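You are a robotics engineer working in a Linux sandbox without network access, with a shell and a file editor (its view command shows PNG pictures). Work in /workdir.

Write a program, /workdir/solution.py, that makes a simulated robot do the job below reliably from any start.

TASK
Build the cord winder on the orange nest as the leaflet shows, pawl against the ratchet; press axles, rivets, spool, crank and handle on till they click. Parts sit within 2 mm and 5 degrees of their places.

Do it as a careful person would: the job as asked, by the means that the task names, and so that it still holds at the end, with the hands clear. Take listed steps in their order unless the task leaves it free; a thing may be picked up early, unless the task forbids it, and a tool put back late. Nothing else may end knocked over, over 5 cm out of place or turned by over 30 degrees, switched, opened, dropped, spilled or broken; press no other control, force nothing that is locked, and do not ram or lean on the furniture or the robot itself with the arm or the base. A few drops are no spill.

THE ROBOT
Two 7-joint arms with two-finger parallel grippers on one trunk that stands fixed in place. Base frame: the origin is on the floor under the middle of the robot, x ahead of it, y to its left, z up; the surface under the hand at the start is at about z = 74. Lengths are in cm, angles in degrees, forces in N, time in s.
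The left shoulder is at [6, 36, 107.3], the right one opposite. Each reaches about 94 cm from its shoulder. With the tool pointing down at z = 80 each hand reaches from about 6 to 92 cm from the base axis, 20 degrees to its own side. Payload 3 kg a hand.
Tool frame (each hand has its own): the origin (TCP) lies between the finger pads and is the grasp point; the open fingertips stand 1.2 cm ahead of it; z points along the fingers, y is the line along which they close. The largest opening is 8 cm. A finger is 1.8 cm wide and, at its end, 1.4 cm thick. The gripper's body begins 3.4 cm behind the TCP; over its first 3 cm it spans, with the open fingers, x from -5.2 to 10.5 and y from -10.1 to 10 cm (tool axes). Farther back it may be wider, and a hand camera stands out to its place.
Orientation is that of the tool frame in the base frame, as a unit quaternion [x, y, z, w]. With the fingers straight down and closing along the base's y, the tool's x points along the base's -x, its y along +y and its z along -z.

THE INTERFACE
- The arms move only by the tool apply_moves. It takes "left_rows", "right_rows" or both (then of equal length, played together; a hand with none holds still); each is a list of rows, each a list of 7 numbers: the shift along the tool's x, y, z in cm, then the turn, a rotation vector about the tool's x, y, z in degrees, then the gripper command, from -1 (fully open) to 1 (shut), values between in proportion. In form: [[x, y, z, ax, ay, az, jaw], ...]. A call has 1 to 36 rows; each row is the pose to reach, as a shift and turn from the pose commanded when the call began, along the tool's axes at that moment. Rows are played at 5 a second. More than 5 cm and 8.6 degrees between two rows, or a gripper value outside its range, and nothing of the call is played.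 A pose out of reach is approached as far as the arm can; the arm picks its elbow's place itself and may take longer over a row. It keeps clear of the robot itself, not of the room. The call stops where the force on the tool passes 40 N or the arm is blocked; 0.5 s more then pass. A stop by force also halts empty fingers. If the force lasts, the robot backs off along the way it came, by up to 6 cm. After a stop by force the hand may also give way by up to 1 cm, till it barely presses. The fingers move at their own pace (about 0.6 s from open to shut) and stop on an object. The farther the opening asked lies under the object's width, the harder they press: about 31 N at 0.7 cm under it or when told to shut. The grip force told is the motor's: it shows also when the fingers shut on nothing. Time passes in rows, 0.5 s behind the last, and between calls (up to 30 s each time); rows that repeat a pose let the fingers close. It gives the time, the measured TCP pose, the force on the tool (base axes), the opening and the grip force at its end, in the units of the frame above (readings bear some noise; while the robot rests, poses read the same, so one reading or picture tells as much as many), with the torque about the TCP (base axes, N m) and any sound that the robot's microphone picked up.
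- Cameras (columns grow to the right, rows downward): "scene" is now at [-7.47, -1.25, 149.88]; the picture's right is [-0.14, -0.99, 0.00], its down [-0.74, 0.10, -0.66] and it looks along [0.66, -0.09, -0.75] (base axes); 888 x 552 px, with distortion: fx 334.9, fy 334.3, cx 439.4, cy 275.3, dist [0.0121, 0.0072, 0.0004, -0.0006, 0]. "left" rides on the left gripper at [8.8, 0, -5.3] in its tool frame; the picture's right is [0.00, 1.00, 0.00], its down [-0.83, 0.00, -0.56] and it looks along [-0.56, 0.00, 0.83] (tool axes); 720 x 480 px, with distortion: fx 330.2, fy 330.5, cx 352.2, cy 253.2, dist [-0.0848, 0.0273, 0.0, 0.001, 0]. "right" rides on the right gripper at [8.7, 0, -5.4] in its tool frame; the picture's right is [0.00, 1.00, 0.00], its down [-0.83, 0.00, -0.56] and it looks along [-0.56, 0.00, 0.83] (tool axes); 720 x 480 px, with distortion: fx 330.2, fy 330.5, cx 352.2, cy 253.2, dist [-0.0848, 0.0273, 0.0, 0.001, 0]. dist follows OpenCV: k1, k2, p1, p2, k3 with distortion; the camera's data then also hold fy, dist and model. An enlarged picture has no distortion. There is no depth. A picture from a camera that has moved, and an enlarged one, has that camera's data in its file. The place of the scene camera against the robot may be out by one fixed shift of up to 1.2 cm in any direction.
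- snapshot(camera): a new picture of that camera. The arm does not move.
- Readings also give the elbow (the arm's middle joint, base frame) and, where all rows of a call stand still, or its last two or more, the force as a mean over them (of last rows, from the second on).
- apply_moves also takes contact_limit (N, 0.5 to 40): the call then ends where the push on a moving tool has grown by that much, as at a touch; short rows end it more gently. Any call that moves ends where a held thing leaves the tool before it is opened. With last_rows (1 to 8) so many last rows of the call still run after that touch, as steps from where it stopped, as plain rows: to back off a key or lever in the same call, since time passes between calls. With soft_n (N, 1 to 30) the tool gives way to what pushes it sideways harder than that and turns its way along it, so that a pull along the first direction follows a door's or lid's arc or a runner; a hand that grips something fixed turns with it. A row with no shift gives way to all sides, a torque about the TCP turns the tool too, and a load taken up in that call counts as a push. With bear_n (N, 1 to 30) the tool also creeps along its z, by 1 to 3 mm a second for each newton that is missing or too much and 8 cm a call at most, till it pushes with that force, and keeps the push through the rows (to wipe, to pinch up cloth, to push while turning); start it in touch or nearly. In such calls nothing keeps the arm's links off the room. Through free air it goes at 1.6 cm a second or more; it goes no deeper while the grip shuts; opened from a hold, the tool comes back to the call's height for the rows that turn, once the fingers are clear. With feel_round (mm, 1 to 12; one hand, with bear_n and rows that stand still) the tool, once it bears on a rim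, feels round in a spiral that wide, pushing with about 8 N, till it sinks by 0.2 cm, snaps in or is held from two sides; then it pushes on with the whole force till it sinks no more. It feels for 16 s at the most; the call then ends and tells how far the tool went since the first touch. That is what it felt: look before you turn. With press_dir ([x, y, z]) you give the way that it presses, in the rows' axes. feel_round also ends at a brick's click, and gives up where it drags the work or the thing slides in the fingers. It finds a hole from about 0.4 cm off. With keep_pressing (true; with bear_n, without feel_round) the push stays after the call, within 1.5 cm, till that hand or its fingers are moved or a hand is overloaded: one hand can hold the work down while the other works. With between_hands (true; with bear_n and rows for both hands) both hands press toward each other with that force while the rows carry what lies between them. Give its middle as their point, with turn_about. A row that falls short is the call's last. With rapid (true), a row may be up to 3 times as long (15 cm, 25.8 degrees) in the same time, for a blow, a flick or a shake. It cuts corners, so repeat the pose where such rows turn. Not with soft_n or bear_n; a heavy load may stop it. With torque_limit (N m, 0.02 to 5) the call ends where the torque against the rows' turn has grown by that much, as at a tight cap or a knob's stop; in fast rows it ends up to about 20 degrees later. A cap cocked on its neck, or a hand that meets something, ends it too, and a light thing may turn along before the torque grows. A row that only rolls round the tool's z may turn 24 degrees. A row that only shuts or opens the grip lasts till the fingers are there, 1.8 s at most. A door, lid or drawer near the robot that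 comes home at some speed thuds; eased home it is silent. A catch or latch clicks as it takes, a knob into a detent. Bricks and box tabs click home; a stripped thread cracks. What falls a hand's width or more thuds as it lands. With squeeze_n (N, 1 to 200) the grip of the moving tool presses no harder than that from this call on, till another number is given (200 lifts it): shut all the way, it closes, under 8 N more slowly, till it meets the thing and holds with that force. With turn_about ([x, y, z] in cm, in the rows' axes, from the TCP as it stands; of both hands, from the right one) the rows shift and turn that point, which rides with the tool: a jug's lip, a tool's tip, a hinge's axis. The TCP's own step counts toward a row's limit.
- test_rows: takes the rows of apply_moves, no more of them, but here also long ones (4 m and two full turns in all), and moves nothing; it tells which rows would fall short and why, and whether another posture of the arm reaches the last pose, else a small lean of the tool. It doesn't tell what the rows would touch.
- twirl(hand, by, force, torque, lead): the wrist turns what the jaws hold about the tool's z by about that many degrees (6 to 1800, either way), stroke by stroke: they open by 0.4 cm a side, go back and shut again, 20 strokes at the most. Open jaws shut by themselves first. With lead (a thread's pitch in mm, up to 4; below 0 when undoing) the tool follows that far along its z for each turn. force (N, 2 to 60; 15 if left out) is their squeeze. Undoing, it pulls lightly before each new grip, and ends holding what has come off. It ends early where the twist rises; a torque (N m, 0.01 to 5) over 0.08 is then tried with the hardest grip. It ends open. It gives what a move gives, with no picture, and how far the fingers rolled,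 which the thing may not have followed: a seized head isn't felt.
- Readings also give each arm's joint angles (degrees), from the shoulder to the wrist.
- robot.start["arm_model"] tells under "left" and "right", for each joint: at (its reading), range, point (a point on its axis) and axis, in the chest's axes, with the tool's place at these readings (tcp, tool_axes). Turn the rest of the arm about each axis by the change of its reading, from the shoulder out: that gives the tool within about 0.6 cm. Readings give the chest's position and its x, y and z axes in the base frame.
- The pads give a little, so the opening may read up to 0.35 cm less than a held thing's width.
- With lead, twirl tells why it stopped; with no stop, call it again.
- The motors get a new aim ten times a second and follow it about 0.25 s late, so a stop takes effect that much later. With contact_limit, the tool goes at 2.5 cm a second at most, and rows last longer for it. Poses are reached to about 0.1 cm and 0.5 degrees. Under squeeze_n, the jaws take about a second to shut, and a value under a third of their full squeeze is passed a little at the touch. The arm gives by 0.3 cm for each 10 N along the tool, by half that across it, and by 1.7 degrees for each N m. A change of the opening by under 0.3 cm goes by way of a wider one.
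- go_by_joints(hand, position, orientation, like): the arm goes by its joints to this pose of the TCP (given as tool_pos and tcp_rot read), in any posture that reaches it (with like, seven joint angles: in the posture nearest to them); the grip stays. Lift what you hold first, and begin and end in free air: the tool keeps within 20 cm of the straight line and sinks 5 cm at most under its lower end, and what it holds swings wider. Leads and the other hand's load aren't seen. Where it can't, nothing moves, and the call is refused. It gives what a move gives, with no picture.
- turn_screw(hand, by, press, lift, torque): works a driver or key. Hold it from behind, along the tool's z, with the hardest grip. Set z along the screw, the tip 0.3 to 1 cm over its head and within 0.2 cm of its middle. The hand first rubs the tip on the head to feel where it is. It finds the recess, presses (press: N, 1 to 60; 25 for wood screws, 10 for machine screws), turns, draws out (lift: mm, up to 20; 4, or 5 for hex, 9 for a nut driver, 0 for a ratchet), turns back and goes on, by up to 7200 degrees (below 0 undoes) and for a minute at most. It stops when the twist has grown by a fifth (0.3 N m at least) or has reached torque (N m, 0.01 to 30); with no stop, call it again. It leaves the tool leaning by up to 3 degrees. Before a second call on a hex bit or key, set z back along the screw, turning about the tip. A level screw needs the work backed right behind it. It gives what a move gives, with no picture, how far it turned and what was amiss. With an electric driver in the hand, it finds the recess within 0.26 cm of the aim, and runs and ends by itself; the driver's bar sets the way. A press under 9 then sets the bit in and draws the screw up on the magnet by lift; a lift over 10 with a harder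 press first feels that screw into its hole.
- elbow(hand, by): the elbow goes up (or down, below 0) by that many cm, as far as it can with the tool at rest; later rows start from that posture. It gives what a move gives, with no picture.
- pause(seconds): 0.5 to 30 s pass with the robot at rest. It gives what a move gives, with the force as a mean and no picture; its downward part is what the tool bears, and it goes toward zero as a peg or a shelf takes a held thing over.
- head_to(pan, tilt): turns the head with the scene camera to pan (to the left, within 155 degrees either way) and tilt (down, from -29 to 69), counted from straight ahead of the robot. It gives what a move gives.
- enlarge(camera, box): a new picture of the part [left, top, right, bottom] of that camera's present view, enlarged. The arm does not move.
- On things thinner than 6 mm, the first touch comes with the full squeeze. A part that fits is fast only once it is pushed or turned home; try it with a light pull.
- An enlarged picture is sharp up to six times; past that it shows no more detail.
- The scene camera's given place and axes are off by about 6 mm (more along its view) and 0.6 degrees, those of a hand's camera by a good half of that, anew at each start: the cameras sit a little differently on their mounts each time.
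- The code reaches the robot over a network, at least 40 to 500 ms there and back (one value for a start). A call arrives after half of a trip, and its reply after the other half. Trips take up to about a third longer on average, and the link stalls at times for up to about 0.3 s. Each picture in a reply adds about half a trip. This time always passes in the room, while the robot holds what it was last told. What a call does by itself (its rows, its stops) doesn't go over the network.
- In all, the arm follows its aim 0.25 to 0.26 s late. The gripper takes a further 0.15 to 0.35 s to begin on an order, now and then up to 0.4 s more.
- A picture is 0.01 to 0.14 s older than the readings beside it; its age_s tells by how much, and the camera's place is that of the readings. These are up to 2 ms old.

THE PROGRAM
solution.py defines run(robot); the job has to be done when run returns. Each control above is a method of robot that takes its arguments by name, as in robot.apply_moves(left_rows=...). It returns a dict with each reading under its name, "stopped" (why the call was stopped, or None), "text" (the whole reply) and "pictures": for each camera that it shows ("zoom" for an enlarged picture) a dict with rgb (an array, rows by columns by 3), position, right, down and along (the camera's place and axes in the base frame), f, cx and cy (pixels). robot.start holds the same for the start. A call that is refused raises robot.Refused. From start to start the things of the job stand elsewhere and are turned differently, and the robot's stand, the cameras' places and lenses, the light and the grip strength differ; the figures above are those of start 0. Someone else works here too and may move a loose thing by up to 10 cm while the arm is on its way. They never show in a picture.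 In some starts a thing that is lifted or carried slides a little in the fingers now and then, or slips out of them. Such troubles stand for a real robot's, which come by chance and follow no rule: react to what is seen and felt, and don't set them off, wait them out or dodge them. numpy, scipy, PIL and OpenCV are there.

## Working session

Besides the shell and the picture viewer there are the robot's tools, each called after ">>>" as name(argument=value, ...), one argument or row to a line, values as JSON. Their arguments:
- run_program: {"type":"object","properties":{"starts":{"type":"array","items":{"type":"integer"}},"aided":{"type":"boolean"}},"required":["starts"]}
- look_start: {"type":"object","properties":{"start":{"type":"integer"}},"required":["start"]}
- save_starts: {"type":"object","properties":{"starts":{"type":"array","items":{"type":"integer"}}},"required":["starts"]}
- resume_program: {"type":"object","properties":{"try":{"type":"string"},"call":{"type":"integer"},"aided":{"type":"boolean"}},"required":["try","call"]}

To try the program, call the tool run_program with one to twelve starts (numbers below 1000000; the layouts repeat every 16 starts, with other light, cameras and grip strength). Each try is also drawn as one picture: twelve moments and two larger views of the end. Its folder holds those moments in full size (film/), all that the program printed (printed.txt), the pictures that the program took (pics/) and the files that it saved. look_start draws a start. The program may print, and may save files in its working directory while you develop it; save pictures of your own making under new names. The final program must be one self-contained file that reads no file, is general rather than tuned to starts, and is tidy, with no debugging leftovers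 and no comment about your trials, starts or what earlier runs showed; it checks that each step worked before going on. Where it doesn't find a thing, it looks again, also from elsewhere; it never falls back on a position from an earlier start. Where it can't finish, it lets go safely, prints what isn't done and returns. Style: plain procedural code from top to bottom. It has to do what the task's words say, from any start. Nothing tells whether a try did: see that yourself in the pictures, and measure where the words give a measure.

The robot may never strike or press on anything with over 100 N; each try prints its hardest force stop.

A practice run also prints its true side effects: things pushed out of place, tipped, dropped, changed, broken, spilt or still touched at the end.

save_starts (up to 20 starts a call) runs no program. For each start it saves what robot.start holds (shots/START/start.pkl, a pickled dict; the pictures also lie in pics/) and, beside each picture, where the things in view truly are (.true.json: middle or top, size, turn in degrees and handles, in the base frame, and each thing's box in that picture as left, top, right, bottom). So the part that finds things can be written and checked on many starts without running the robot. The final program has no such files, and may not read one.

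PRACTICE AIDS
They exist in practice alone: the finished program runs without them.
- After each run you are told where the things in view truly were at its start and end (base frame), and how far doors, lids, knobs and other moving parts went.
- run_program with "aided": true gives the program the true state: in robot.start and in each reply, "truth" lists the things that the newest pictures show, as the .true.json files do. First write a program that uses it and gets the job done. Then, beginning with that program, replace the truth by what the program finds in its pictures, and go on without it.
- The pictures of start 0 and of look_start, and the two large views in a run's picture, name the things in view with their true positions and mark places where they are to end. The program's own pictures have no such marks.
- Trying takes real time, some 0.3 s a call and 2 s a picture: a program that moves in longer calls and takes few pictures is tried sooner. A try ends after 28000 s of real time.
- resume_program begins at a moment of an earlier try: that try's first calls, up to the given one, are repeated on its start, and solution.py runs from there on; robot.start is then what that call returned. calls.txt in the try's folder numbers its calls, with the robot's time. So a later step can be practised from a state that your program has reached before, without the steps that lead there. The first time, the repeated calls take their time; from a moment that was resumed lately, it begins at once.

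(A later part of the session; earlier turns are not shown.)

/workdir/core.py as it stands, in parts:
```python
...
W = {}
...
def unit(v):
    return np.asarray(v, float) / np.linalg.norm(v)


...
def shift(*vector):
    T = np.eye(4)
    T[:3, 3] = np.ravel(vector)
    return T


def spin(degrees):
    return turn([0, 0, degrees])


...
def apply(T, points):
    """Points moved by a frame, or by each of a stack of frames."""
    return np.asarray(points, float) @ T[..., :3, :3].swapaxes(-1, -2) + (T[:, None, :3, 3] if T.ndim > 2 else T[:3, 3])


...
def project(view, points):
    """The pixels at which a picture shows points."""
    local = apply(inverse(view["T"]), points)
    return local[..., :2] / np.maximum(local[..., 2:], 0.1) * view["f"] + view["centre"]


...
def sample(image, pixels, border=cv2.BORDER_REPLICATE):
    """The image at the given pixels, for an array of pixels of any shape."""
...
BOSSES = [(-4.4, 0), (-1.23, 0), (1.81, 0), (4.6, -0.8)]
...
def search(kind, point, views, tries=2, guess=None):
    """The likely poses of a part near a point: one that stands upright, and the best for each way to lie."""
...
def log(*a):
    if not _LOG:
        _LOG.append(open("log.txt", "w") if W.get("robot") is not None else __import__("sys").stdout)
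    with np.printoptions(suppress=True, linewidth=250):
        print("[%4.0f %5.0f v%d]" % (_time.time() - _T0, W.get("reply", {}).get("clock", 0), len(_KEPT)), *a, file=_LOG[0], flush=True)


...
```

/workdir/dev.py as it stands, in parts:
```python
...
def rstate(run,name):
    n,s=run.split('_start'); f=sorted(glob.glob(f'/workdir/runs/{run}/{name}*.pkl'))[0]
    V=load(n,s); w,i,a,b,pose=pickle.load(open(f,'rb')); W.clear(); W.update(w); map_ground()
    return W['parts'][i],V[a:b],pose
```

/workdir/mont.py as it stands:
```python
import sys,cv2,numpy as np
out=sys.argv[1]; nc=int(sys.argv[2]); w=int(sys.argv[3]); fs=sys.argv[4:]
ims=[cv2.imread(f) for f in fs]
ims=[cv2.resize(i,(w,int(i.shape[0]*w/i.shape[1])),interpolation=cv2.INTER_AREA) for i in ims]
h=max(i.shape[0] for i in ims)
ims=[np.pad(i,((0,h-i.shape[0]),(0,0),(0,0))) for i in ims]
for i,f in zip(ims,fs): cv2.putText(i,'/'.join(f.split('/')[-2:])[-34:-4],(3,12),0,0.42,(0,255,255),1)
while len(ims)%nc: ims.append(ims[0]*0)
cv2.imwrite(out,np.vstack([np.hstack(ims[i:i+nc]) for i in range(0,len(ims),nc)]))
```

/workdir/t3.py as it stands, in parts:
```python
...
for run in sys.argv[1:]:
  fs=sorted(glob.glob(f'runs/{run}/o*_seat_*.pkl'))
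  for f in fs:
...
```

View /workdir/pics/a.png

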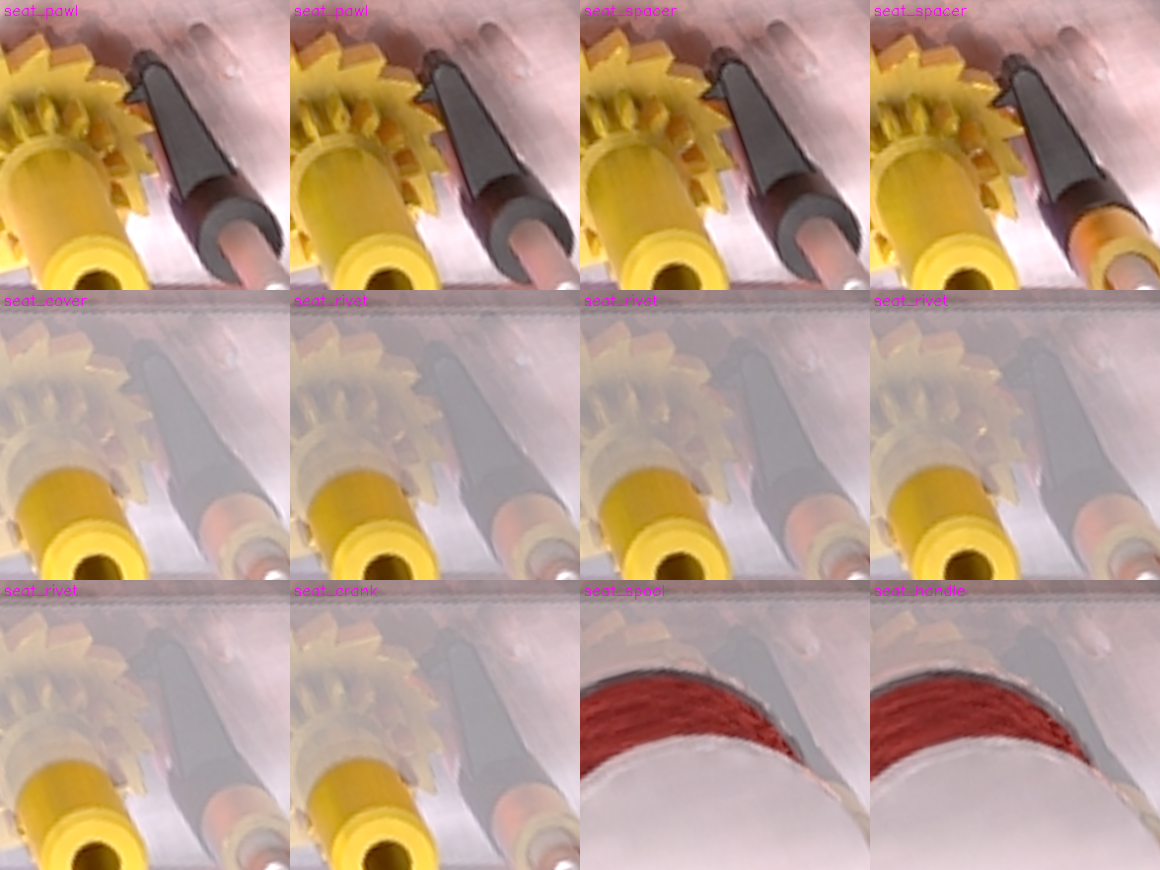

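```bash
cd /workdir && awk '/CHECKPOINT s12/,/CHECKPOINT s13/' runs/031_start104/log.txt | awk '/seating rivet/,/SITS/' | cut -c1-200; ls runs/031_start104/film | head -20; cat runs/031_start104/printed.txt | head
```

```text
[1347  1840 v171] seating rivet 0.05
[1349  1840 v171] travel left [44.0, 38.03, 104.04] miss [0.   0.03 0.04] [ -3 -27   0 151   0  56  -2] w 8.0  
[1350  1845 v171] play right 1 {} [49.98, -1.74, 82.35] miss [-0.02  0.02 -0.03] F [-0.4, 0.1, 0.3] w 1.2  
[1351  1846 v171] travel right [65.91, -10.32, 83.66] miss [-0.02  0.05  0.02] [ 22  35   0 103   0  40 -51] w 1.2  
[1352  1848 v171] play right 1 {'contact_limit': 4.0} [65.87, -10.33, 82.96] miss [-0.05  0.01  0.02] F [-0.5, -0.5, -0.2] w 1.2  
[1353  1850 v171] play right 1 {'contact_limit': 4.0} [65.96, -10.29, 82.21] miss [0.02 0.07 0.  ] F [-0.4, -0.1, 0.4] w 1.2  
[1355  1851 v171] play right 1 {'contact_limit': 4.0} [65.96, -10.36, 81.48] miss [ 0.02  0.04 -0.01] F [-0.1, 0.6, -0.1] w 1.2  
[1355  1852 v171]    sink 1.24 [0.03 0.01] [-0.1  0.6 -0.1] 
[1357  1852 v171] play right 3 {} [65.94, -10.34, 81.33] miss [0.   0.06 0.04] F [-0.2, 0.9, -0.4] w 1.2  
[1357  1853 v171]    sink 1.09 [0.01 0.03] [0.01 0.3  0.17] 
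[1359  1853 v171] play right 3 {} [65.9, -10.42, 81.13] miss [-0.04 -0.02  0.04] F [-0.8, 0.6, -0.3] w 1.2  
[1359  1855 v171]    sink 0.89 [-0.03 -0.05] [-0.35  0.49  0.22] 
[1362  1855 v171] play right 3 {} [65.93, -10.41, 81.04] miss [-0.01 -0.01  0.15] F [-0.7, -0.3, 1.5] w 1.2  
[1362  1856 v171]    sink 0.80 [-0.   -0.04] [-0.65 -0.16  2.55] 
[1364  1856 v171] play right 3 {} [65.93, -10.4, 80.88] miss [-0.01  0.    0.19] F [-1.3, -0.2, 3.7] w 1.2  
[1364  1857 v171]    sink 0.64 [-0.   -0.03] [-1.63 -0.27  3.91] 
[1367  1857 v171] play right 3 {} [65.92, -10.42, 80.79] miss [ 0.01 -0.02  0.3 ] F [-2.7, -0.7, 6.3] w 1.2  
[1367  1859 v171]    sink 0.55 [-0.01 -0.05] [-2.36 -1.36  5.92] 
[1372  1859 v171] play right 8 {'bear_n': 16, 'press_dir': [0.0031700034421754545, 0.002441543055210893, 0.9999919949408024]} [65.97, -10.4, 80.24] miss [ 0.06  0.   -0.25] F [-7.2, -3.2, 15.5] w 1.2 
[1372  1861 v171]    press 16 [ 65.97 -10.4   80.24] [-5.16 -2.49 13.09] snap
[1375  1861 v171] play right 4 {} [65.95, -10.4, 80.25] miss [ 0.04  0.03 -0.45] F [-0.4, -1.5, 6.1] w 1.2  
[1378  1863 v171] play right 4 {} [65.91, -10.4, 80.27] miss [-0.04  0.01 -0.2 ] F [0.4, -0.4, 3.0] w 1.2  
[1381  1864 v171] play right 4 {} [65.9, -10.4, 80.27] miss [-0.02  0.   -0.1 ] F [0.1, -0.4, -0.1] w 1.2  
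[1381  1866 v171] LOWER rivet 0.03 True
[1381  1866 v171] MOUNTED rivet 0.03 True
[1383  1866 v171] play right 2 {} [65.9, -10.4, 80.27] miss [0. 0. 0.] F [-0.7, -0.8, -0.5] w 1.98  
[1384  1868 v171] play right 7 {} [65.84, -10.42, 83.79] miss [-0.06 -0.01  0.02] F [1.0, 0.5, 0.2] w 1.98  
[1386  1870 v171] travel right [65.62, -2.98, 91.82] miss [-0.04  0.06  0.03] [  26   32    2   95   -1   52 -164] w 1.98  
[1387  1874 v171] play right 2 {} [65.65, -3.03, 91.82] miss [-0.01  0.01  0.03] F [-0.1, -0.4, 0.9] w 7.95  
[1390  1877 v172] travel right [56.95, -7.54, 87.59] miss [0.01 0.02 0.06] [ 29  19   0 130   1  16  -1] w 7.95  
[1393  1883 v173] travel right [59.89, 3.56, 87.49] miss [-0.03 -0.01 -0.04] [ 42  35  -4  96 -14  50 108] w 7.95  
[1395  1888 v174] SITS rivet [ 0.   -0.02 -0.01] 1.5 agree 0.92 crisp 0.97 TRUTH d [-0.   -0.04 -0.05] tilt 0.0/1 yaw -88.4/-39.0
00_0s.png
01_48s.png
02_114s.png
03_225s.png
04_348s.png
05_542s.png
06_823s.png
07_1014s.png
08_1249s.png
09_1537s.png
10_1997s.png
11_2412s.png
ALL DONE
```

```bash
cd /workdir && cat src/60_handling.py
```

```text
# ---------------------------------------------------------------- handling parts

def force(hand):
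    return np.array(W["reply"].get(hand + "_mean force", W["reply"][hand + "_force"]))


def creep(hand, T, step=0.5, limit=4.0, tries=0):
    """Takes a tool to a pose in short steps that make up for its lag; False where it meets something on the way."""
    free, lag = force(hand), np.zeros(3)
    for station in line(tool(hand), T, step) + [None] * tries:
        if station is None:
            if np.linalg.norm(tool(hand)[:3, 3] - T[:3, 3]) < 0.05:
                break
            station = T
        stopped = play(hand, [shift(lag) @ station], contact_limit=limit)["stopped"]
        if stopped or np.linalg.norm(force(hand) - free) > limit + 1.5:
            return False
        lag += 0.4 * (station[:3, 3] - tool(hand)[:3, 3])
    return True


def sink(hand, T):
    """Lowers a tool toward a pose, giving way sideways, till it bears; tells how much too high it stays."""
    clicks = W["clicks"]
    for _ in range(40):
        push, gap = force(hand), tool(hand)[2, 3] - T[2, 3]
        log("   sink %.2f" % gap, np.round(tool(hand)[:2, 3] - T[:2, 3], 2), push, W["reply"].get("heard", ""))  #DBG
        if push[2] > 4 or W["clicks"] > clicks or gap < -0.5 or tool(hand)[2, 3] - W["aim"][hand][2, 3] > 0.65:
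            break
        give = 0.015 * push[:2] * (abs(push[:2]) > 1)
        if play(hand, [shift(*give, -0.2) @ W["aim"][hand]] * 3)["stopped"]:
            break
    return tool(hand)[2, 3] - T[2, 3]


def press(hand, newtons):
    """Presses straight down with a force."""
    play(hand, [W["aim"][hand]] * 8, bear_n=newtons, press_dir=(-tool(hand)[2, :3]).tolist())
    log("   press", newtons, np.round(tool(hand)[:3, 3], 2), force(hand), W["reply"].get("heard", ""))  #DBG


def ease(hand):
    """Takes the load off a tool that bears on something."""
    for _ in range(5):
        if np.linalg.norm(force(hand)) < 2.5:
            break
        play(hand, [shift(force(hand) * [0.012, 0.012, 0.035]) @ W["aim"][hand]] * 4)
        W["aim"][hand] = tool(hand)


def let_go(hand, opening):
    """Opens a gripper and draws it back."""
    part = held(hand)
    if part:
        part["pose"] = tool(hand) @ inverse(part["grip"])
        del part["hand"]
    set_jaws(hand, min(opening, 8))
    move(hand, tool(hand) @ shift(0, 0, -3.5), step=0.5)


def holds(hand, width):
    return width - 0.4 < width_of(hand) < width + 0.2


def centred(grip, planned):
    """A grip once the fingers have pushed the part into the middle."""
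    return grip @ shift(0, (inverse(grip) @ planned)[1, 3], 0)


def on_nest(part):
    return (abs(apply(inverse(W["nest"]) @ part["pose"], SKIN[part["kind"]])) < [9.5, 4.4, 12]).all(1).any()


def still_there(part, hand):
    """Whether a picture from where the hand is shows a part at its known place."""
    kind, pose = part["kind"], part["pose"]
    views = fine_patches(part, middle_of(part), [shoot(hand, middle_of(part), SIZE[kind] + 1)])
    log("still there", kind, round(agreement(kind, pose, views), 2), round(crispness(kind, pose, views, TOOTHED.get(kind)), 2))  #DBG
    score = min(agreement(kind, pose, views) + 0.25, crispness(kind, pose, views, TOOTHED.get(kind)))
    part["balks"] = 0 if score > 0.55 - 0.2 * part["balks"] else part["balks"] + 1
    return part["balks"] == 0


def grasp(part, plan):
    """Grips a part as planned, and tells whether it is held; if not, the hand draws back."""
    hand, pose = plan["hand"], plan.get("pose", part["pose"])
    T = pose @ plan["G"]
    log("PICK", part["kind"], hand, "cost", round(plan["cost"], 2), "w", plan["width"], "lean", round(angle_between(T[:3, 2], -UP)), "tip", np.round(apply(plan["G"], [0, 0, TIP]), 2))  #DBG
    park(OTHER[hand], go)
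    go(hand, T @ shift(0, 0, -3.5))
    set_jaws(hand, plan["opening"])
    if not on_nest(part) and not still_there(part, hand):
        return False
    if creep(hand, T, tries=3):
        set_jaws(hand, 0)
        if holds(hand, plan["width"]):
            grip = centred(inverse(pose) @ tool(hand), plan["G"])
            part.update(hand=hand, grip=grip, width=plan["width"], firm=plan["firm"], clicked=False, pushed=False)
            ease(hand)
            return True
    let_go(hand, plan["opening"])
    return False


def pick(part, plan):
    """Takes a part up; a grip that fails, or that is to be the last, is noted so that another comes next."""
    tried = shift(-middle_of(part)) @ part["pose"] @ plan["G"]
    gripped = grasp(part, plan)
    if "direct" in plan or not gripped:
        part["tried"].append(tried)
    if gripped:
        part.update(lifts=part["lifts"] + 1, doubts=0)
        move(plan["hand"], shift(0, 0, 4) @ W["aim"][plan["hand"]], step=0.7)


def show(part):
    """Pictures of a held part over the bare table, from both hands."""
    hand, room, size = part["hand"], relief(), SIZE[part["kind"]]
    yaw = (115 if part["width"] > 3 else 90) * SIDE[hand]
    T = tool_frame([0, 0, 0], -yaw)
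    pose = T @ inverse(part["grip"])
    lowest = min(apply(pose, SKIN[part["kind"]])[:, 2].min(), -TIP)
    spot = free_spots(4, room)[0]
    spot[:2] = max(spot[0], 40), np.clip(spot[1], -14, 14)
    T = hover(hand, shift(spot - apply(pose, MIDDLE[part["kind"]]) * [1, 1, 0] + (4 - lowest) * UP) @ T, room)
    point = apply(T @ inverse(part["grip"]), MIDDLE[part["kind"]])
    for distance in range(20, 40, 2):
        viewer = viewpoint(point, distance, yaw, 26)
        if gap_between(apply(viewer, gripper_skin(8)), apply(T, bulk(hand))) > 3.5 and reachable(OTHER[hand], viewer):
            break
    go(OTHER[hand], viewer, room)
    set_jaws(OTHER[hand], 8.0)
    wait()
    return [shoot(camera, point, size + 1.5) for camera in (hand, OTHER[hand])]


def coverage(kind, pose, views):
    """The area of a shape in the pictures that looks like the part, less what does not; steel mirrors anything."""
    insides = [view["like"][paint(np.zeros(view["like"].shape, np.uint8), view, SHAPE[kind], pose, 1) > 0]
               for view in views]
    return sum(np.maximum(inside, -0.4 if kind == "axle" else -1).sum() for inside in insides) * views[0]["cell"] ** 2


def pose_in_hand(part, views):
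    """The pose of a held part in some pictures, and how well they agree with it."""
    kind, T = part["kind"], views[0]["hands"][0][0]
    taken = T @ inverse(part["grip"])
    sliding = np.c_[T[:3, [0, 2]].T, np.zeros((2, 3))]
    if kind not in ROUND or kind in TOOTHED:
        sliding = np.vstack([sliding, np.r_[0, 0, 0, taken[:3, 2]]] + [np.r_[T[:3, 1], 0, 0, 0]] * (kind not in ROUND))
    swinging = np.vstack([sliding, np.r_[0, 0, 0, T[:3, 1]]]) if SIZE[kind] < 2.2 and part["firm"] else np.eye(6)
    rough = patches(kind, apply(taken, MIDDLE[kind]), views, 0.02 + 0.008 * SIZE[kind], but=part)
    poses = [max((T @ shift(x, 0, z + 0.5) @ turn([0, angle, 0]) @ shift(0, 0, -0.5) @ inverse(part["grip"])
                  for x in np.arange(-0.6, 0.7, 0.2) for z in np.arange(-0.2, 1.7, 0.2)),
                 key=lambda pose: coverage(kind, pose, rough))
             for angle in (0, -10, 10, -22, 22, -36, 36, -52, 52, -70, 70, 90)]
    poses = [taken, poses[0]] * 2 + sorted(poses[1:], key=lambda pose: -coverage(kind, pose, rough))[:3]
    freedoms = [sliding] * 2 + [swinging] * 5
    poses = [fit(kind, pose, rough, (0.3, 0.2, 0.2), freedom, True) for pose, freedom in zip(poses, freedoms)]
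    fine = fine_patches(part, apply(max(poses, key=lambda pose: coverage(kind, pose, rough)), MIDDLE[kind]), views)
    poses = [fit_teeth(kind, fit(kind, pose, fine, FINE, freedom, True), fine, freedom)
             for pose, freedom in zip(poses, freedoms)]
    areas = np.array([coverage(kind, pose, rough) for pose in poses])
    swung = np.array([angle_between(pose[:3, 2], taken[:3, 2]) for pose in poses])
    x, _, z = np.array([(pose - taken)[:3] @ np.r_[MIDDLE[kind], 1] @ T[:3, :3] for pose in poses]).T
    slight, wide = (0.25, 0.3) if kind in SLIM else (0.1, 0.12) if kind == "pawl" else (0.03, 0.12)
    doubts = np.interp(swung, [0, 0.2, 30], [0, slight, wide])
    doubts += 0.12 * abs(x) + 0.04 * abs(z) + 0.25 * np.maximum(-z, 0)
    edges = [crispness(kind, pose, fine, TOOTHED.get(kind)) for pose in poses]
    pose = poses[np.argmax(areas / max(areas.max(), 0.5) + edges - doubts)]
    log("swung", swung.round(1), areas.round(2), np.round(edges, 2))  #DBG
    part["fine"] = fine  #DBG
    return pose, (agreement(kind, pose, fine) + crispness(kind, pose, fine)) / 2


def examine(part):
    """Measures how a part lies in the fingers; a small shift is only partly believed."""
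    views = show(part)
    pose, score = pose_in_hand(part, views)
    log_hand(part, pose, score, views)  #DBG
    if score > 0.35:
        T = views[0]["hands"][0][0]
        slid = (pose @ part["grip"] - T)[:3, 3]
        doubted = slid * (abs(slid) < 0.2) * (0.7 if part["kind"] == "crank" else 0.35)
        part["grip"] = inverse(shift(-doubted) @ pose) @ T
    part["grip"] = from_above(part["kind"], part["grip"])


def set_down(part):
    """Stands a held part on a free stretch of the table."""
    hand, room = part["hand"], relief()
    poses, costs = release_costs(part, part["grip"], part["width"], room, free_spots(SIZE[part["kind"]], room))
    T = cheapest(hand, poses, costs[hand])[1]
    if T is None:
        raise Trouble(f"there is no place to set the {part['kind']} down")
    log("SET DOWN", part["kind"], round(costs[hand].min(), 2), np.round(T[:3, 3], 1))  #DBG
    hover(hand, T, room)
    if creep(hand, shift(0, 0, 0.25) @ T, 0.8):
        creep(hand, shift(0, 0, -0.04) @ T, 0.1, 2)
    let_go(hand, part["width"] + 1)


def hand_over(part, seat):
    """Passes a part to the other hand in a grip that suits its seat, and tells whether there is such a grip."""
    hand, taker, room = part["hand"], OTHER[part["hand"]], relief()
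    cost, G, width = second_grip(part["grip"], taking_grips(part["kind"], seat, room)[taker], side_view_of_gripper())
    log("HANDOVER", part["kind"], round(cost, 2), width)  #DBG
    if cost == np.inf:
        return False
    pose = meeting_pose(hand, part["grip"], G, free_spots(2, room)[0])
    park(taker, go)
    go(hand, pose @ part["grip"], room)
    wait()
    T = tool(hand) @ inverse(part["grip"]) @ G
    go(taker, T @ shift(0, 0, -7), room)
    set_jaws(taker, width + 1.6)
    if holds(hand, part["width"]) and creep(taker, T, tries=3):
        set_jaws(taker, 0)
        if holds(taker, width):
            grip = centred(part["grip"] @ inverse(tool(hand)) @ tool(taker), G)
            part.update(hand=taker, grip=grip, width=width, firm=True)
    leaver = OTHER[part["hand"]]
    set_jaws(leaver, max(width, part["width"]) + 1.6)
    move(leaver, tool(leaver) @ shift(0, 0, -7), step=0.7)
    park(leaver, go)
    return True


def swung_cover(pose, end, length):
    """The pose of the cover after one of its ends has been pulled so far toward the robot."""
    pivot = pose @ shift(-4 * end, 0, 0)
    return pivot @ spin(-np.sign(pose[0, 1]) * end * np.degrees(length / 9.5)) @ inverse(pivot) @ pose


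def plan_dragging(part):
    """The best way to hook the fingertips behind an end of the cover and to pull it away from the leaflet, or None."""
    pose, room, without, best = part["pose"], relief(), relief(part), {"cost": np.inf}
    away = -np.sign(pose[0, 1]) * pose[:3, 1]
    near_side = SKIN["cover"][SKIN["cover"][:, 1] * pose[0, 1] < 0]
    pitches, facing = (10, 14, 17, 20, 23, 26, -30, -34, -38, -43), wrap(heading(pose) + 90, 180)
    ways = np.array(list(product((5.5, 6.8), (1.2, 1.45), (0, -15, 15, -28, 28), pitches, (1.1, 0.8, 0.6))))
    for end in (-1, 1):
        T = np.array([tool_frame(apply(pose, [along * end, 0, HEIGHT["cover"]]) - away * (2.9 + behind + abs(yaw) / 50),
                                 facing + yaw + 180 * (pitch < 0), pitch) @ shift(0, 0, depth - TIP)
                      for along, behind, yaw, pitch, depth in ways])
        costs = {hand: cost + abs(ways[:, 2]) / 25 + ways[:, 0] / 3 - ways[:, 4]
                 for hand, cost in seat_costs(T, 0, room).items()}
        possible = np.minimum(*costs.values()) < np.inf
        T, costs = T[possible], {hand: cost[possible] for hand, cost in costs.items()}
        for length in np.arange(0.5, 4.6, 0.5):
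            if headroom(apply(swung_cover(pose, end, length), near_side), without[0.4]) < -0.3:
                break
            blocked = room_cost(shift(away * (length + 0.3)) @ T, (0,), without) == np.inf
            for hand in SIDE:
                costs[hand][blocked] = np.inf
                cost, start = cheapest(hand, T, costs[hand] - 2 * length + 0.5 * end * pose[:3, 0] @ W["board"][:3, 1],
                                       best["cost"])
                if length >= 2 and cost < best["cost"]:
                    best = dict(cost=cost, hand=hand, T=start, length=length, away=away,
                                after=partial(swung_cover, pose, end))
    return best if "hand" in best else None


def fingertip_poses(body):
    """Poses of the shut fingertips for a push along x on points that rest on z = 0, and their costs."""
    tips, top, poses, costs = np.vstack(fingers(FINGER_SKIN, 0)), body[:, 2].max(), [], []
    for yaw, pitch, height in product(range(0, 360, 45), (0, 12, 24, -13, -26, -39), (0.16, 0.45, 0.75, 1.15)):
        T = tool_frame([0, 0, 0], yaw, pitch)
        T[2, 3] = height - apply(T, tips)[:, 2].min()
        x, y, z = apply(T, tips).T
        if height < top - 0.3:
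            back, touching = body[:, 0].min() - 0.35 - x[z < top + 0.1].max(), y[z < max(0.7 * top, height + 0.1)]
            for aside in (-touching.min(), -touching.max(), -touching.mean(), 0.3 - touching.min(),
                          -0.3 - touching.max()):
                met = body[(abs(body[:, 1] - aside - touching.mean()) < np.ptp(touching) / 2 + 0.1)
                           & (body[:, 2] > height - 0.25)]
                if len(met) and met[met[:, 0] < met[:, 0].min() + 0.45, 2].max() > height + 0.35:
                    poses.append(shift(back, aside, 0) @ T)
                    costs.append(height + abs(aside + touching.mean()))
    return np.array(poses), np.array(costs)


def plan_nudging(part):
    """The best way to push a part with the shut fingertips to where it has more room, or None."""
    pose, room, without, best = part["pose"], relief(), relief(part, (0, 0.1, 0.2, 0.4, 0.8)), {"cost": np.inf}
    body, middle = apply(pose, SKIN[part["kind"]]), middle_of(part)
    floor = body[:, 2].min()
    space = cv2.distanceTransform(np.uint8(abs(without[0.1] - floor) < 0.3), cv2.DIST_L2, 3) / 10
    core = body + (middle - body) * [0.3, 0.3, 0]
    for angle in ANY:
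        frame = shift(*middle[:2], floor) @ spin(heading(W["nest"]) + angle)
        if headroom(core + frame[:3, 0] * 0.8, without[0]) < -0.3:
            continue
        poses, awkward = fingertip_poses(apply(inverse(frame), body))
        away, T = frame[:3, 0], frame @ poses
        costs = seat_costs(T, 0, room)
        left = np.flatnonzero(np.minimum(*costs.values()) < np.inf)
        for length in np.arange(0.8, 15, 0.7):
            left = left[room_cost(shift(away * (length + 0.35)) @ T[left], (0,), without) < np.inf]
            if not len(left) or headroom(core + away * length, without[0]) < -0.3:
                break
            gain = 4 * min(space[cells(middle + away * length)] - SIZE[part["kind"]], 2.5)
            gain += np.cos(np.radians(angle) + 2 * part["nudges"])
            for hand in SIDE:
                cost, start = cheapest(hand, T[left], (costs[hand] + awkward)[left] + 0.1 * length - gain, best["cost"])
                if cost < best["cost"]:
                    best = dict(cost=cost, hand=hand, T=start, length=length, away=away,
                                after=partial(shifted, pose, away))
    return best if "hand" in best else None


def shifted(pose, away, length):
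    return shift(away * length) @ pose


def drag(part, plan):
    """Moves a part over the bench with the shut fingertips, as planned."""
    hand, T, away = plan["hand"], plan["T"], plan["away"]
    log("DRAG", part["kind"], round(plan["length"], 1), np.round(away, 2), hand, np.round(T[:3, 3], 1), np.round(T[:3, 2], 2))  #DBG
    part["nudges"] += 1
    park(OTHER[hand], go)
    go(hand, T @ shift(0, 0, -4))
    set_jaws(hand, 0)
    if creep(hand, T, tries=2):
        move(hand, shift(away * (plan["length"] + 0.3)) @ T, step=0.3, contact_limit=8)
        part["pose"] = plan["after"](max((tool(hand) - T)[:3, 3] @ away - 0.3, 0))
    move(hand, shift(-0.3 * away) @ tool(hand) @ shift(0, 0, -4), step=0.7)
```

```bash
cd /workdir && cat > e.py <<'EOF'
from dev import *
import re,sys,core
core.record=lambda *a:None
core.log=lambda *a:None
core.map_ground=lambda:None
import dev; dev.map_ground=lambda:None
def angle(v):
    seat=W['case']@shift(*BOSSES[3],1.23+0.56)
    d=unit([-0.93,2.07,0]); n=np.array([d[1],-d[0],0])
    s=np.linspace(1.2,2.2,20); r=0.46-(0.24*s/2.27)
    g=cv2.GaussianBlur(np.float32(v['rgb']).mean(2),(0,0),1.0)
    best=[]
    A=np.arange(-14,6,0.25)
    for a in A:
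        T=seat@spin(a)
        i=sample(g,project(v,apply(T,s[:,None]*d+(r-0.06)[:,None]*n))); o=sample(g,project(v,apply(T,s[:,None]*d+(r+0.06)[:,None]*n)))
        best.append((o-i).mean())
    return A[np.argmax(best)]
for run in sorted(glob.glob('runs/02[89]_start*')+glob.glob('runs/03[01]_start*')):
    run=os.path.basename(run)
    names=[os.path.basename(f)[:-4] for f in sorted(glob.glob(f'runs/{run}/o*_seat_*.pkl'))]
    if not any(n.endswith('cover') for n in names): continue
    names=names[[n.endswith('pawl') for n in names].index(True):]
    out=[]
    for name in names:
        if name.endswith(('green','spool','handle')): continue
        part,views,pose=rstate(run,name)
        out.append('%s%+.1f'%(name[10:12],angle(views[0])))
    print(run,' '.join(out),flush=True)
EOF
timeout 500 python3 e.py
```

```text
028_start38 pa-2.0 pa-1.5 sp-1.2 sp-1.2 co-1.5 ri-3.0 ri-3.0 ri-2.2 ri+0.2 cr-0.8
028_start42 pa+0.0 pa-1.0 sp-1.2 sp-0.2 co+2.0 ri-1.5 ri-3.8 ri+1.0 ri+1.5 cr-2.0
028_start43 pa+0.5 pa-0.5 sp-1.2 sp+1.2 co+0.5 ri-0.8 ri-1.0 ri+2.0 ri+1.2 cr+2.0
028_start44 pa-14.0 pa-14.0 sp-14.0 sp-13.2 co-13.8 ri-14.0 ri-12.5 ri-14.0 ri-12.2 cr-13.5
028_start49 pa-7.5 pa-9.0 sp-8.5 sp-11.8 co-12.8 ri-11.5 ri-13.5 ri-9.0 ri-12.5 cr-11.8
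028_start61 pa+5.8 pa+5.8 sp+1.5 sp+2.5 co-14.0 ri-14.0 ri-14.0 ri-14.0 ri-14.0 cr-14.0
029_start65 pa+5.8 pa-14.0 sp+5.8 sp-14.0 co-14.0 ri-13.8 ri-13.2 ri-13.2 ri-11.8 cr-14.0
029_start66 pa-3.2 pa-1.5 sp-0.5 sp+1.0 co-2.5 ri-3.0 ri+1.0 ri-0.5 ri-3.8 cr-2.0
029_start67 pa-0.8 pa-0.8 sp+1.8 sp-1.0 co-1.2 ri-2.0 ri+1.8 ri-2.2 ri-1.0 cr-0.5
029_start71 pa+1.8 pa+1.0 sp-0.5 sp-0.8 co+2.0 ri-1.8 ri-1.5 ri-0.5 ri-0.8 cr-2.2
029_start73 pa+2.0 pa+0.8 sp+0.0 sp+3.5 co-3.2 ri+1.5 ri+0.5 ri-0.8 ri-1.8 cr-2.5
029_start77 pa+1.5 pa+1.0 sp-0.8 sp+0.0 co+2.0 ri+0.0 ri+1.0 ri+3.0 ri-0.2 cr+1.8
030_start103 pa+0.8 pa+0.2 sp+1.5 sp+2.0 co-0.5 ri-2.5 ri-0.2 ri+0.2 ri-5.2 cr-2.0
030_start105 pa-0.8 pa-2.2 sp-1.5 sp-2.2 co-3.2 ri-3.5 ri-1.0 ri-2.0 ri-1.8 cr-4.8
030_start84 pa+1.8 pa+0.5 sp-0.5 sp+1.2 co-1.8 ri+1.2 ri+0.5 ri-2.8 ri+1.0 cr-1.5
030_start87 pa+0.5 pa-0.2 sp+0.0 sp+0.2 co-0.5 ri+0.5 ri-1.2 ri+0.2 ri-1.2 cr-1.8
030_start89 pa+0.0 pa+0.0 sp+1.5 sp-0.8 co-2.2 ri-0.8 ri-2.5 ri+0.0 ri-1.8 cr-1.2
031_start101 pa-14.0 pa-11.8 sp-11.8 sp-14.0 co-14.0 ri-14.0 ri-14.0 ri-14.0 ri-13.5 cr-14.0
031_start104 pa+0.0 pa-0.5 sp-0.2 sp+1.2 co+0.0 ri+0.0 ri-6.5 ri-6.5 ri-5.2 cr-5.2
031_start106 pa+1.0 pa-0.2 sp+0.5 sp+0.0 co-1.8 ri-2.2 ri+0.0 ri-1.8 ri+1.5 cr-1.0
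031_start110 pa-1.8 pa+0.2 sp+1.0 sp-1.2 co-1.2 ri-2.5 ri-2.5 ri-2.2 ri-0.8 cr-4.0
031_start111 pa+0.8 pa+1.0 sp+0.0 sp+1.2 co+0.2 ri-0.5 ri-1.8 ri-0.8 ri-0.2 cr-3.0
031_start96 pa+0.8 pa+1.8 sp+0.8 sp-0.2 co+0.8 ri+0.0 ri+1.5 ri+0.0 ri+5.8 cr-3.5
```

```bash
cd /workdir && cat > e2.py <<'EOF'
import re,glob,numpy as np
for f in sorted(glob.glob('runs/02[89]_start*/log.txt')+glob.glob('runs/03[01]_start*/log.txt')):
    L=open(f).read().split('\n'); out=[]; cur=None
    for l in L:
        if 'seating rivet' in l: cur=[]
        if cur is not None and 'bear_n' in l:
            F=eval(re.search(r' F (\[.*?\])',l).group(1)); cur.append('%+.0f,%+.0f'%(F[0],F[1]))
        if 'MOUNTED rivet' in l: out.append('/'.join(cur)); cur=None
    cr=[re.search(r'\] (-?[\d.]+) agree',l).group(1) for l in L if 'SITS crank' in l]
    print(f[5:-8],' | '.join(out),'   crank',cr)
EOF
python3 e2.py; sed -n 1474,1532p runs/031_start96/log.txt | cut -c1-190 | grep -v "play left . {'contact"
```

```text
028_start38 -1,+2 | -2,-1 | -2,+4 | -4,+4    crank ['0.4']
028_start42 -2,+0/-1,+0/-1,+1/-2,+1 | -7,-2 | -6,-5 | -3,+2    crank ['7.1']
028_start43 -8,-4 | -7,-2 | -3,+3 | -6,+5    crank ['0.6']
028_start44 -5,+0 | -2,+1 | -3,+0 | -3,-5    crank ['-0.1']
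028_start49 -1,-1 | +2,-0/-2,-4 | -1,+2 | -3,+2    crank ['-0.0']
028_start61 -4,-0 | -5,-4 | -8,-3 | -4,+3    crank ['-0.3']
029_start65 -3,-2 | -3,-2 | -4,+4 | -5,+4    crank ['0.5']
029_start66 -3,+1 | -3,-3 | -4,+0 | -3,+2    crank ['-0.1']
029_start67 -6,-4 | -4,-4 | -6,-4 | -3,+2    crank ['-0.4']
029_start71 -1,-1 | -2,-3 | -2,-4 | -4,-1    crank ['-0.4']
029_start73 -3,+3 | -6,+0 | -3,+1 | -2,+3    crank ['-1.0']
029_start77 -1,+1/-2,+2 | -4,-4 | -3,-1 | -3,+4    crank ['0.8']
030_start103 -4,-4 | -5,-1 | -2,+3 | -3,-4    crank ['-0.1']
030_start105 -8,-5 | -3,+1 | -3,+2 | -4,+2    crank ['1.0']
030_start84 -2,+0 | -7,-2 | -3,+2 | -4,-3    crank ['-0.2']
030_start87 -1,-2 | -2,-1 | -3,-4 | -2,-3    crank ['-0.0']
030_start89 -6,-5 | -5,+6 | -4,+3 | -7,+3    crank ['-1.6']
030_start90     crank []
031_start101 -3,+2 | -3,+2 | -4,+3 | -5,-2    crank ['1.1']
031_start104 -2,+2 | -7,-3 | -2,+1 | -3,+1    crank ['-0.2']
031_start106 -3,+2 | -5,-2 | -5,-5 | -8,+5    crank ['0.1']
031_start110 -2,+2 | -4,+3 | -3,+2 | -4,-2    crank ['0.3']
031_start111 -2,+2/-2,+2 | -6,-3 | -2,+2 | -3,-3    crank ['1.4']
031_start96 -5,+4 | -4,+5 | -5,+4 | -6,+5    crank ['9.7']
[1679  2188 v206] merits crank [(0, 0.74), (23, 0.91), (24, 0.91), (76, 0.59), (82, 0.7), (175, 0.65), (23, 0.91)]
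[1680  2188 v206] merits crank [(0, 0.64), (24, 0.9), (24, 0.9), (75, 0.52), (81, 0.63), (177, 0.56), (24, 0.9)]
[1680  2188 v206] LOCATE crank 0.81 [45.2  -2.57 74.45] 25 
[1681  2188 v206] PICK crank left cost 1.46 w 2.16 lean 10 tip [-0.   -0.12  0.27]
[1684  2188 v206] travel right [44.01, -38.06, 103.98] miss [ 0.01 -0.06 -0.02] [ -3 -27   0 151   0  56  -3] w 8.0  
[1685  2196 v206] travel left [44.24, 17.91, 91.63] miss [ 0.04 -0.05 -0.01] [ 24  -6   0 154  -3  27  18] w 5.63  
[1686  2198 v206] travel left [44.35, -2.07, 79.23] miss [ 0.   -0.05 -0.04] [ 46  26  -2 134  -4   9  27] w 5.63  
[1687  2200 v206] play left 2 {} [44.35, -2.06, 79.24] miss [ 0.   -0.04 -0.03] F [0.0, 0.6, -1.1] w 3.56  
[1687  2202 v207] still there crank 0.89 0.92
[1692  2209 v207] play left 2 {} [44.81, -2.37, 75.79] miss [ 0.    0.03 -0.11] F [0.2, 0.5, 0.6] w 2.12  
[1693  2211 v207] play left 6 {} [44.76, -2.36, 79.85] miss [-0.05  0.04 -0.05] F [0.5, -0.2, -0.4] w 2.12  
[1695  2213 v207] travel left [44.87, -2.59, 79.69] miss [-0.03 -0.05  0.02] [ 43  27   1 126  -1  25 -43] w 2.12  
[1697  2216 v207] travel right [44.88, -16.02, 92.06] miss [-0.02 -0.04 -0.  ] [  23   -5    0  151   49   32 -108] w 8.0  
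[1701  2220 v209] swung [ 0.   0.   4.4  4.4  4.4 10.6 35. ] [9.69 9.69 9.9  9.9  9.9  9.28 9.21] [0.84 0.84 0.99 0.99 0.99 0.74 0.82]
[1701  2220 v209] IN HAND crank score 0.96 moved(tool) [ 0.133  0.048 -0.113] [-1.6  4.1 -0.1] 
[1701  2220 v209] seating crank 0.79
[1704  2220 v209] travel right [43.98, -38.02, 104.01] miss [-0.02 -0.02  0.01] [ -3 -27   0 151   0  56  -2] w 8.0  
[1705  2225 v209] play left 1 {} [45.18, -2.25, 83.62] miss [ 0.28  0.29 -0.05] F [0.8, 0.0, -0.3] w 2.12  
[1707  2226 v209] travel left [59.28, 0.96, 83.96] miss [-0.03 -0.01  0.03] [30 36  1 99  8 52 25] w 2.12  
[1710  2234 v209]    sink 1.31 [ 0.01 -0.01] [-0.6  0.4  0.8] 
[1711  2234 v209] play left 3 {} [59.23, 0.96, 81.57] miss [-0.04 -0.05  0.08] F [-0.7, 0.5, -0.9] w 2.1  
[1711  2235 v209]    sink 1.14 [-0.08 -0.01] [-0.17  0.05 -0.49] 
[1713  2235 v209] play left 3 {} [59.22, 0.96, 81.27] miss [-0.05 -0.05 -0.02] F [0.0, 0.3, 0.5] w 2.1  
[1713  2236 v209]    sink 0.84 [-0.09 -0.01] [-0.31  0.35  0.07] 
[1717  2236 v209] play left 3 {} [59.23, 1.06, 81.07] miss [-0.04  0.05 -0.02] F [0.0, -0.5, 0.0] w 2.1  
[1717  2238 v209]    sink 0.64 [-0.08  0.09] [-0.75 -0.39  0.06] 
[1721  2238 v209] play left 3 {} [59.3, 1.05, 80.91] miss [0.03 0.04 0.02] F [0.1, 0.1, -0.4] w 2.1  
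[1721  2239 v209]    sink 0.48 [-0.01  0.08] [-0.34  0.11 -0.32] 
[1725  2239 v209] play left 3 {} [59.27, 0.94, 80.72] miss [-0.   -0.07  0.03] F [0.6, -0.1, -0.1] w 2.1  
[1725  2240 v209]    sink 0.29 [-0.04 -0.03] [0.01 0.4  0.  ] 
[1729  2240 v209] play left 3 {} [59.29, 0.96, 80.6] miss [ 0.02 -0.05  0.11] F [-0.7, 0.3, 2.2] w 2.1  
[1729  2242 v209]    sink 0.17 [-0.02 -0.01] [-0.51  0.58  1.43] 
[1733  2242 v209] play left 3 {} [59.15, 0.99, 80.48] miss [-0.12 -0.02  0.19] F [-1.5, 1.4, 3.3] w 2.1  {'heard': 'snap'}
[1733  2243 v209]    sink 0.05 [-0.16  0.02] [-1.86  0.78  3.68] snap
[1733  2243 v209] LOWER crank 0.05 True
[1737  2243 v209] play left 4 {} [59.1, 1.0, 80.48] miss [-0.15 -0.02  0.06] F [-0.3, 0.0, -0.1] w 2.1  
[1737  2244 v209] MOUNTED crank 0.05 True
[1740  2244 v209] play left 2 {} [59.1, 0.99, 80.49] miss [ 0.   -0.01  0.01] F [0.8, 0.8, 0.1] w 2.91  
[1741  2246 v209] play left 8 {} [59.83, 1.03, 83.84] miss [ 0.07 -0.05 -0.09] F [-0.1, -0.3, 0.4] w 2.91  
[1742  2248 v209] travel left [51.95, 19.55, 93.95] miss [0.02 0.04 0.01] [ 22   2  -3 135   5  45  14] w 2.91  
[1743  2250 v209] travel left [44.01, 38.03, 104.05] miss [0.01 0.03 0.05] [ -2 -27   0 151   0  56  -3] w 2.91  
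[1744  2252 v209] travel right [48.6, -17.84, 95.73] miss [-0.03  0.03 -0.02] [ 22  -4   1 141 -10  43  55] w 8.0  
[1745  2255 v209] travel right [53.18, 2.33, 87.53] miss [-0.08  0.04  0.01] [ 43  25  -2 114 -20  40 102] w 8.0  
[1748  2258 v210] travel right [53.26, -9.24, 87.55] miss [ 0.   -0.    0.03] [ 25  14   4 137  10  14 -25] w 8.0  
[1751  2264 v211] travel right [60.73, -3.04, 91.81] miss [ 0.04 -0.01  0.02] [  28   25    2  106   -1   47 -163] w 8.0  
[1752  2269 v212] SITS crank [ 0.07 -0.01 -0.01] 9.7 agree 0.91 crisp 0.93 
```

```bash
cd /workdir && ls runs/031_start96/*crank*.jpg && python3 mont.py pics/a.png 1 1200 runs/031_start96/o206_near_crank.jpg runs/031_start96/o209_hand_crank.jpg runs/031_start96/o212_seat_crank.jpg
```

```text
runs/031_start96/o200_near_crank.jpg
runs/031_start96/o203_hand_crank.jpg
runs/031_start96/o206_near_crank.jpg
runs/031_start96/o209_hand_crank.jpg
runs/031_start96/o212_seat_crank.jpg
```

View /workdir/pics/a.png

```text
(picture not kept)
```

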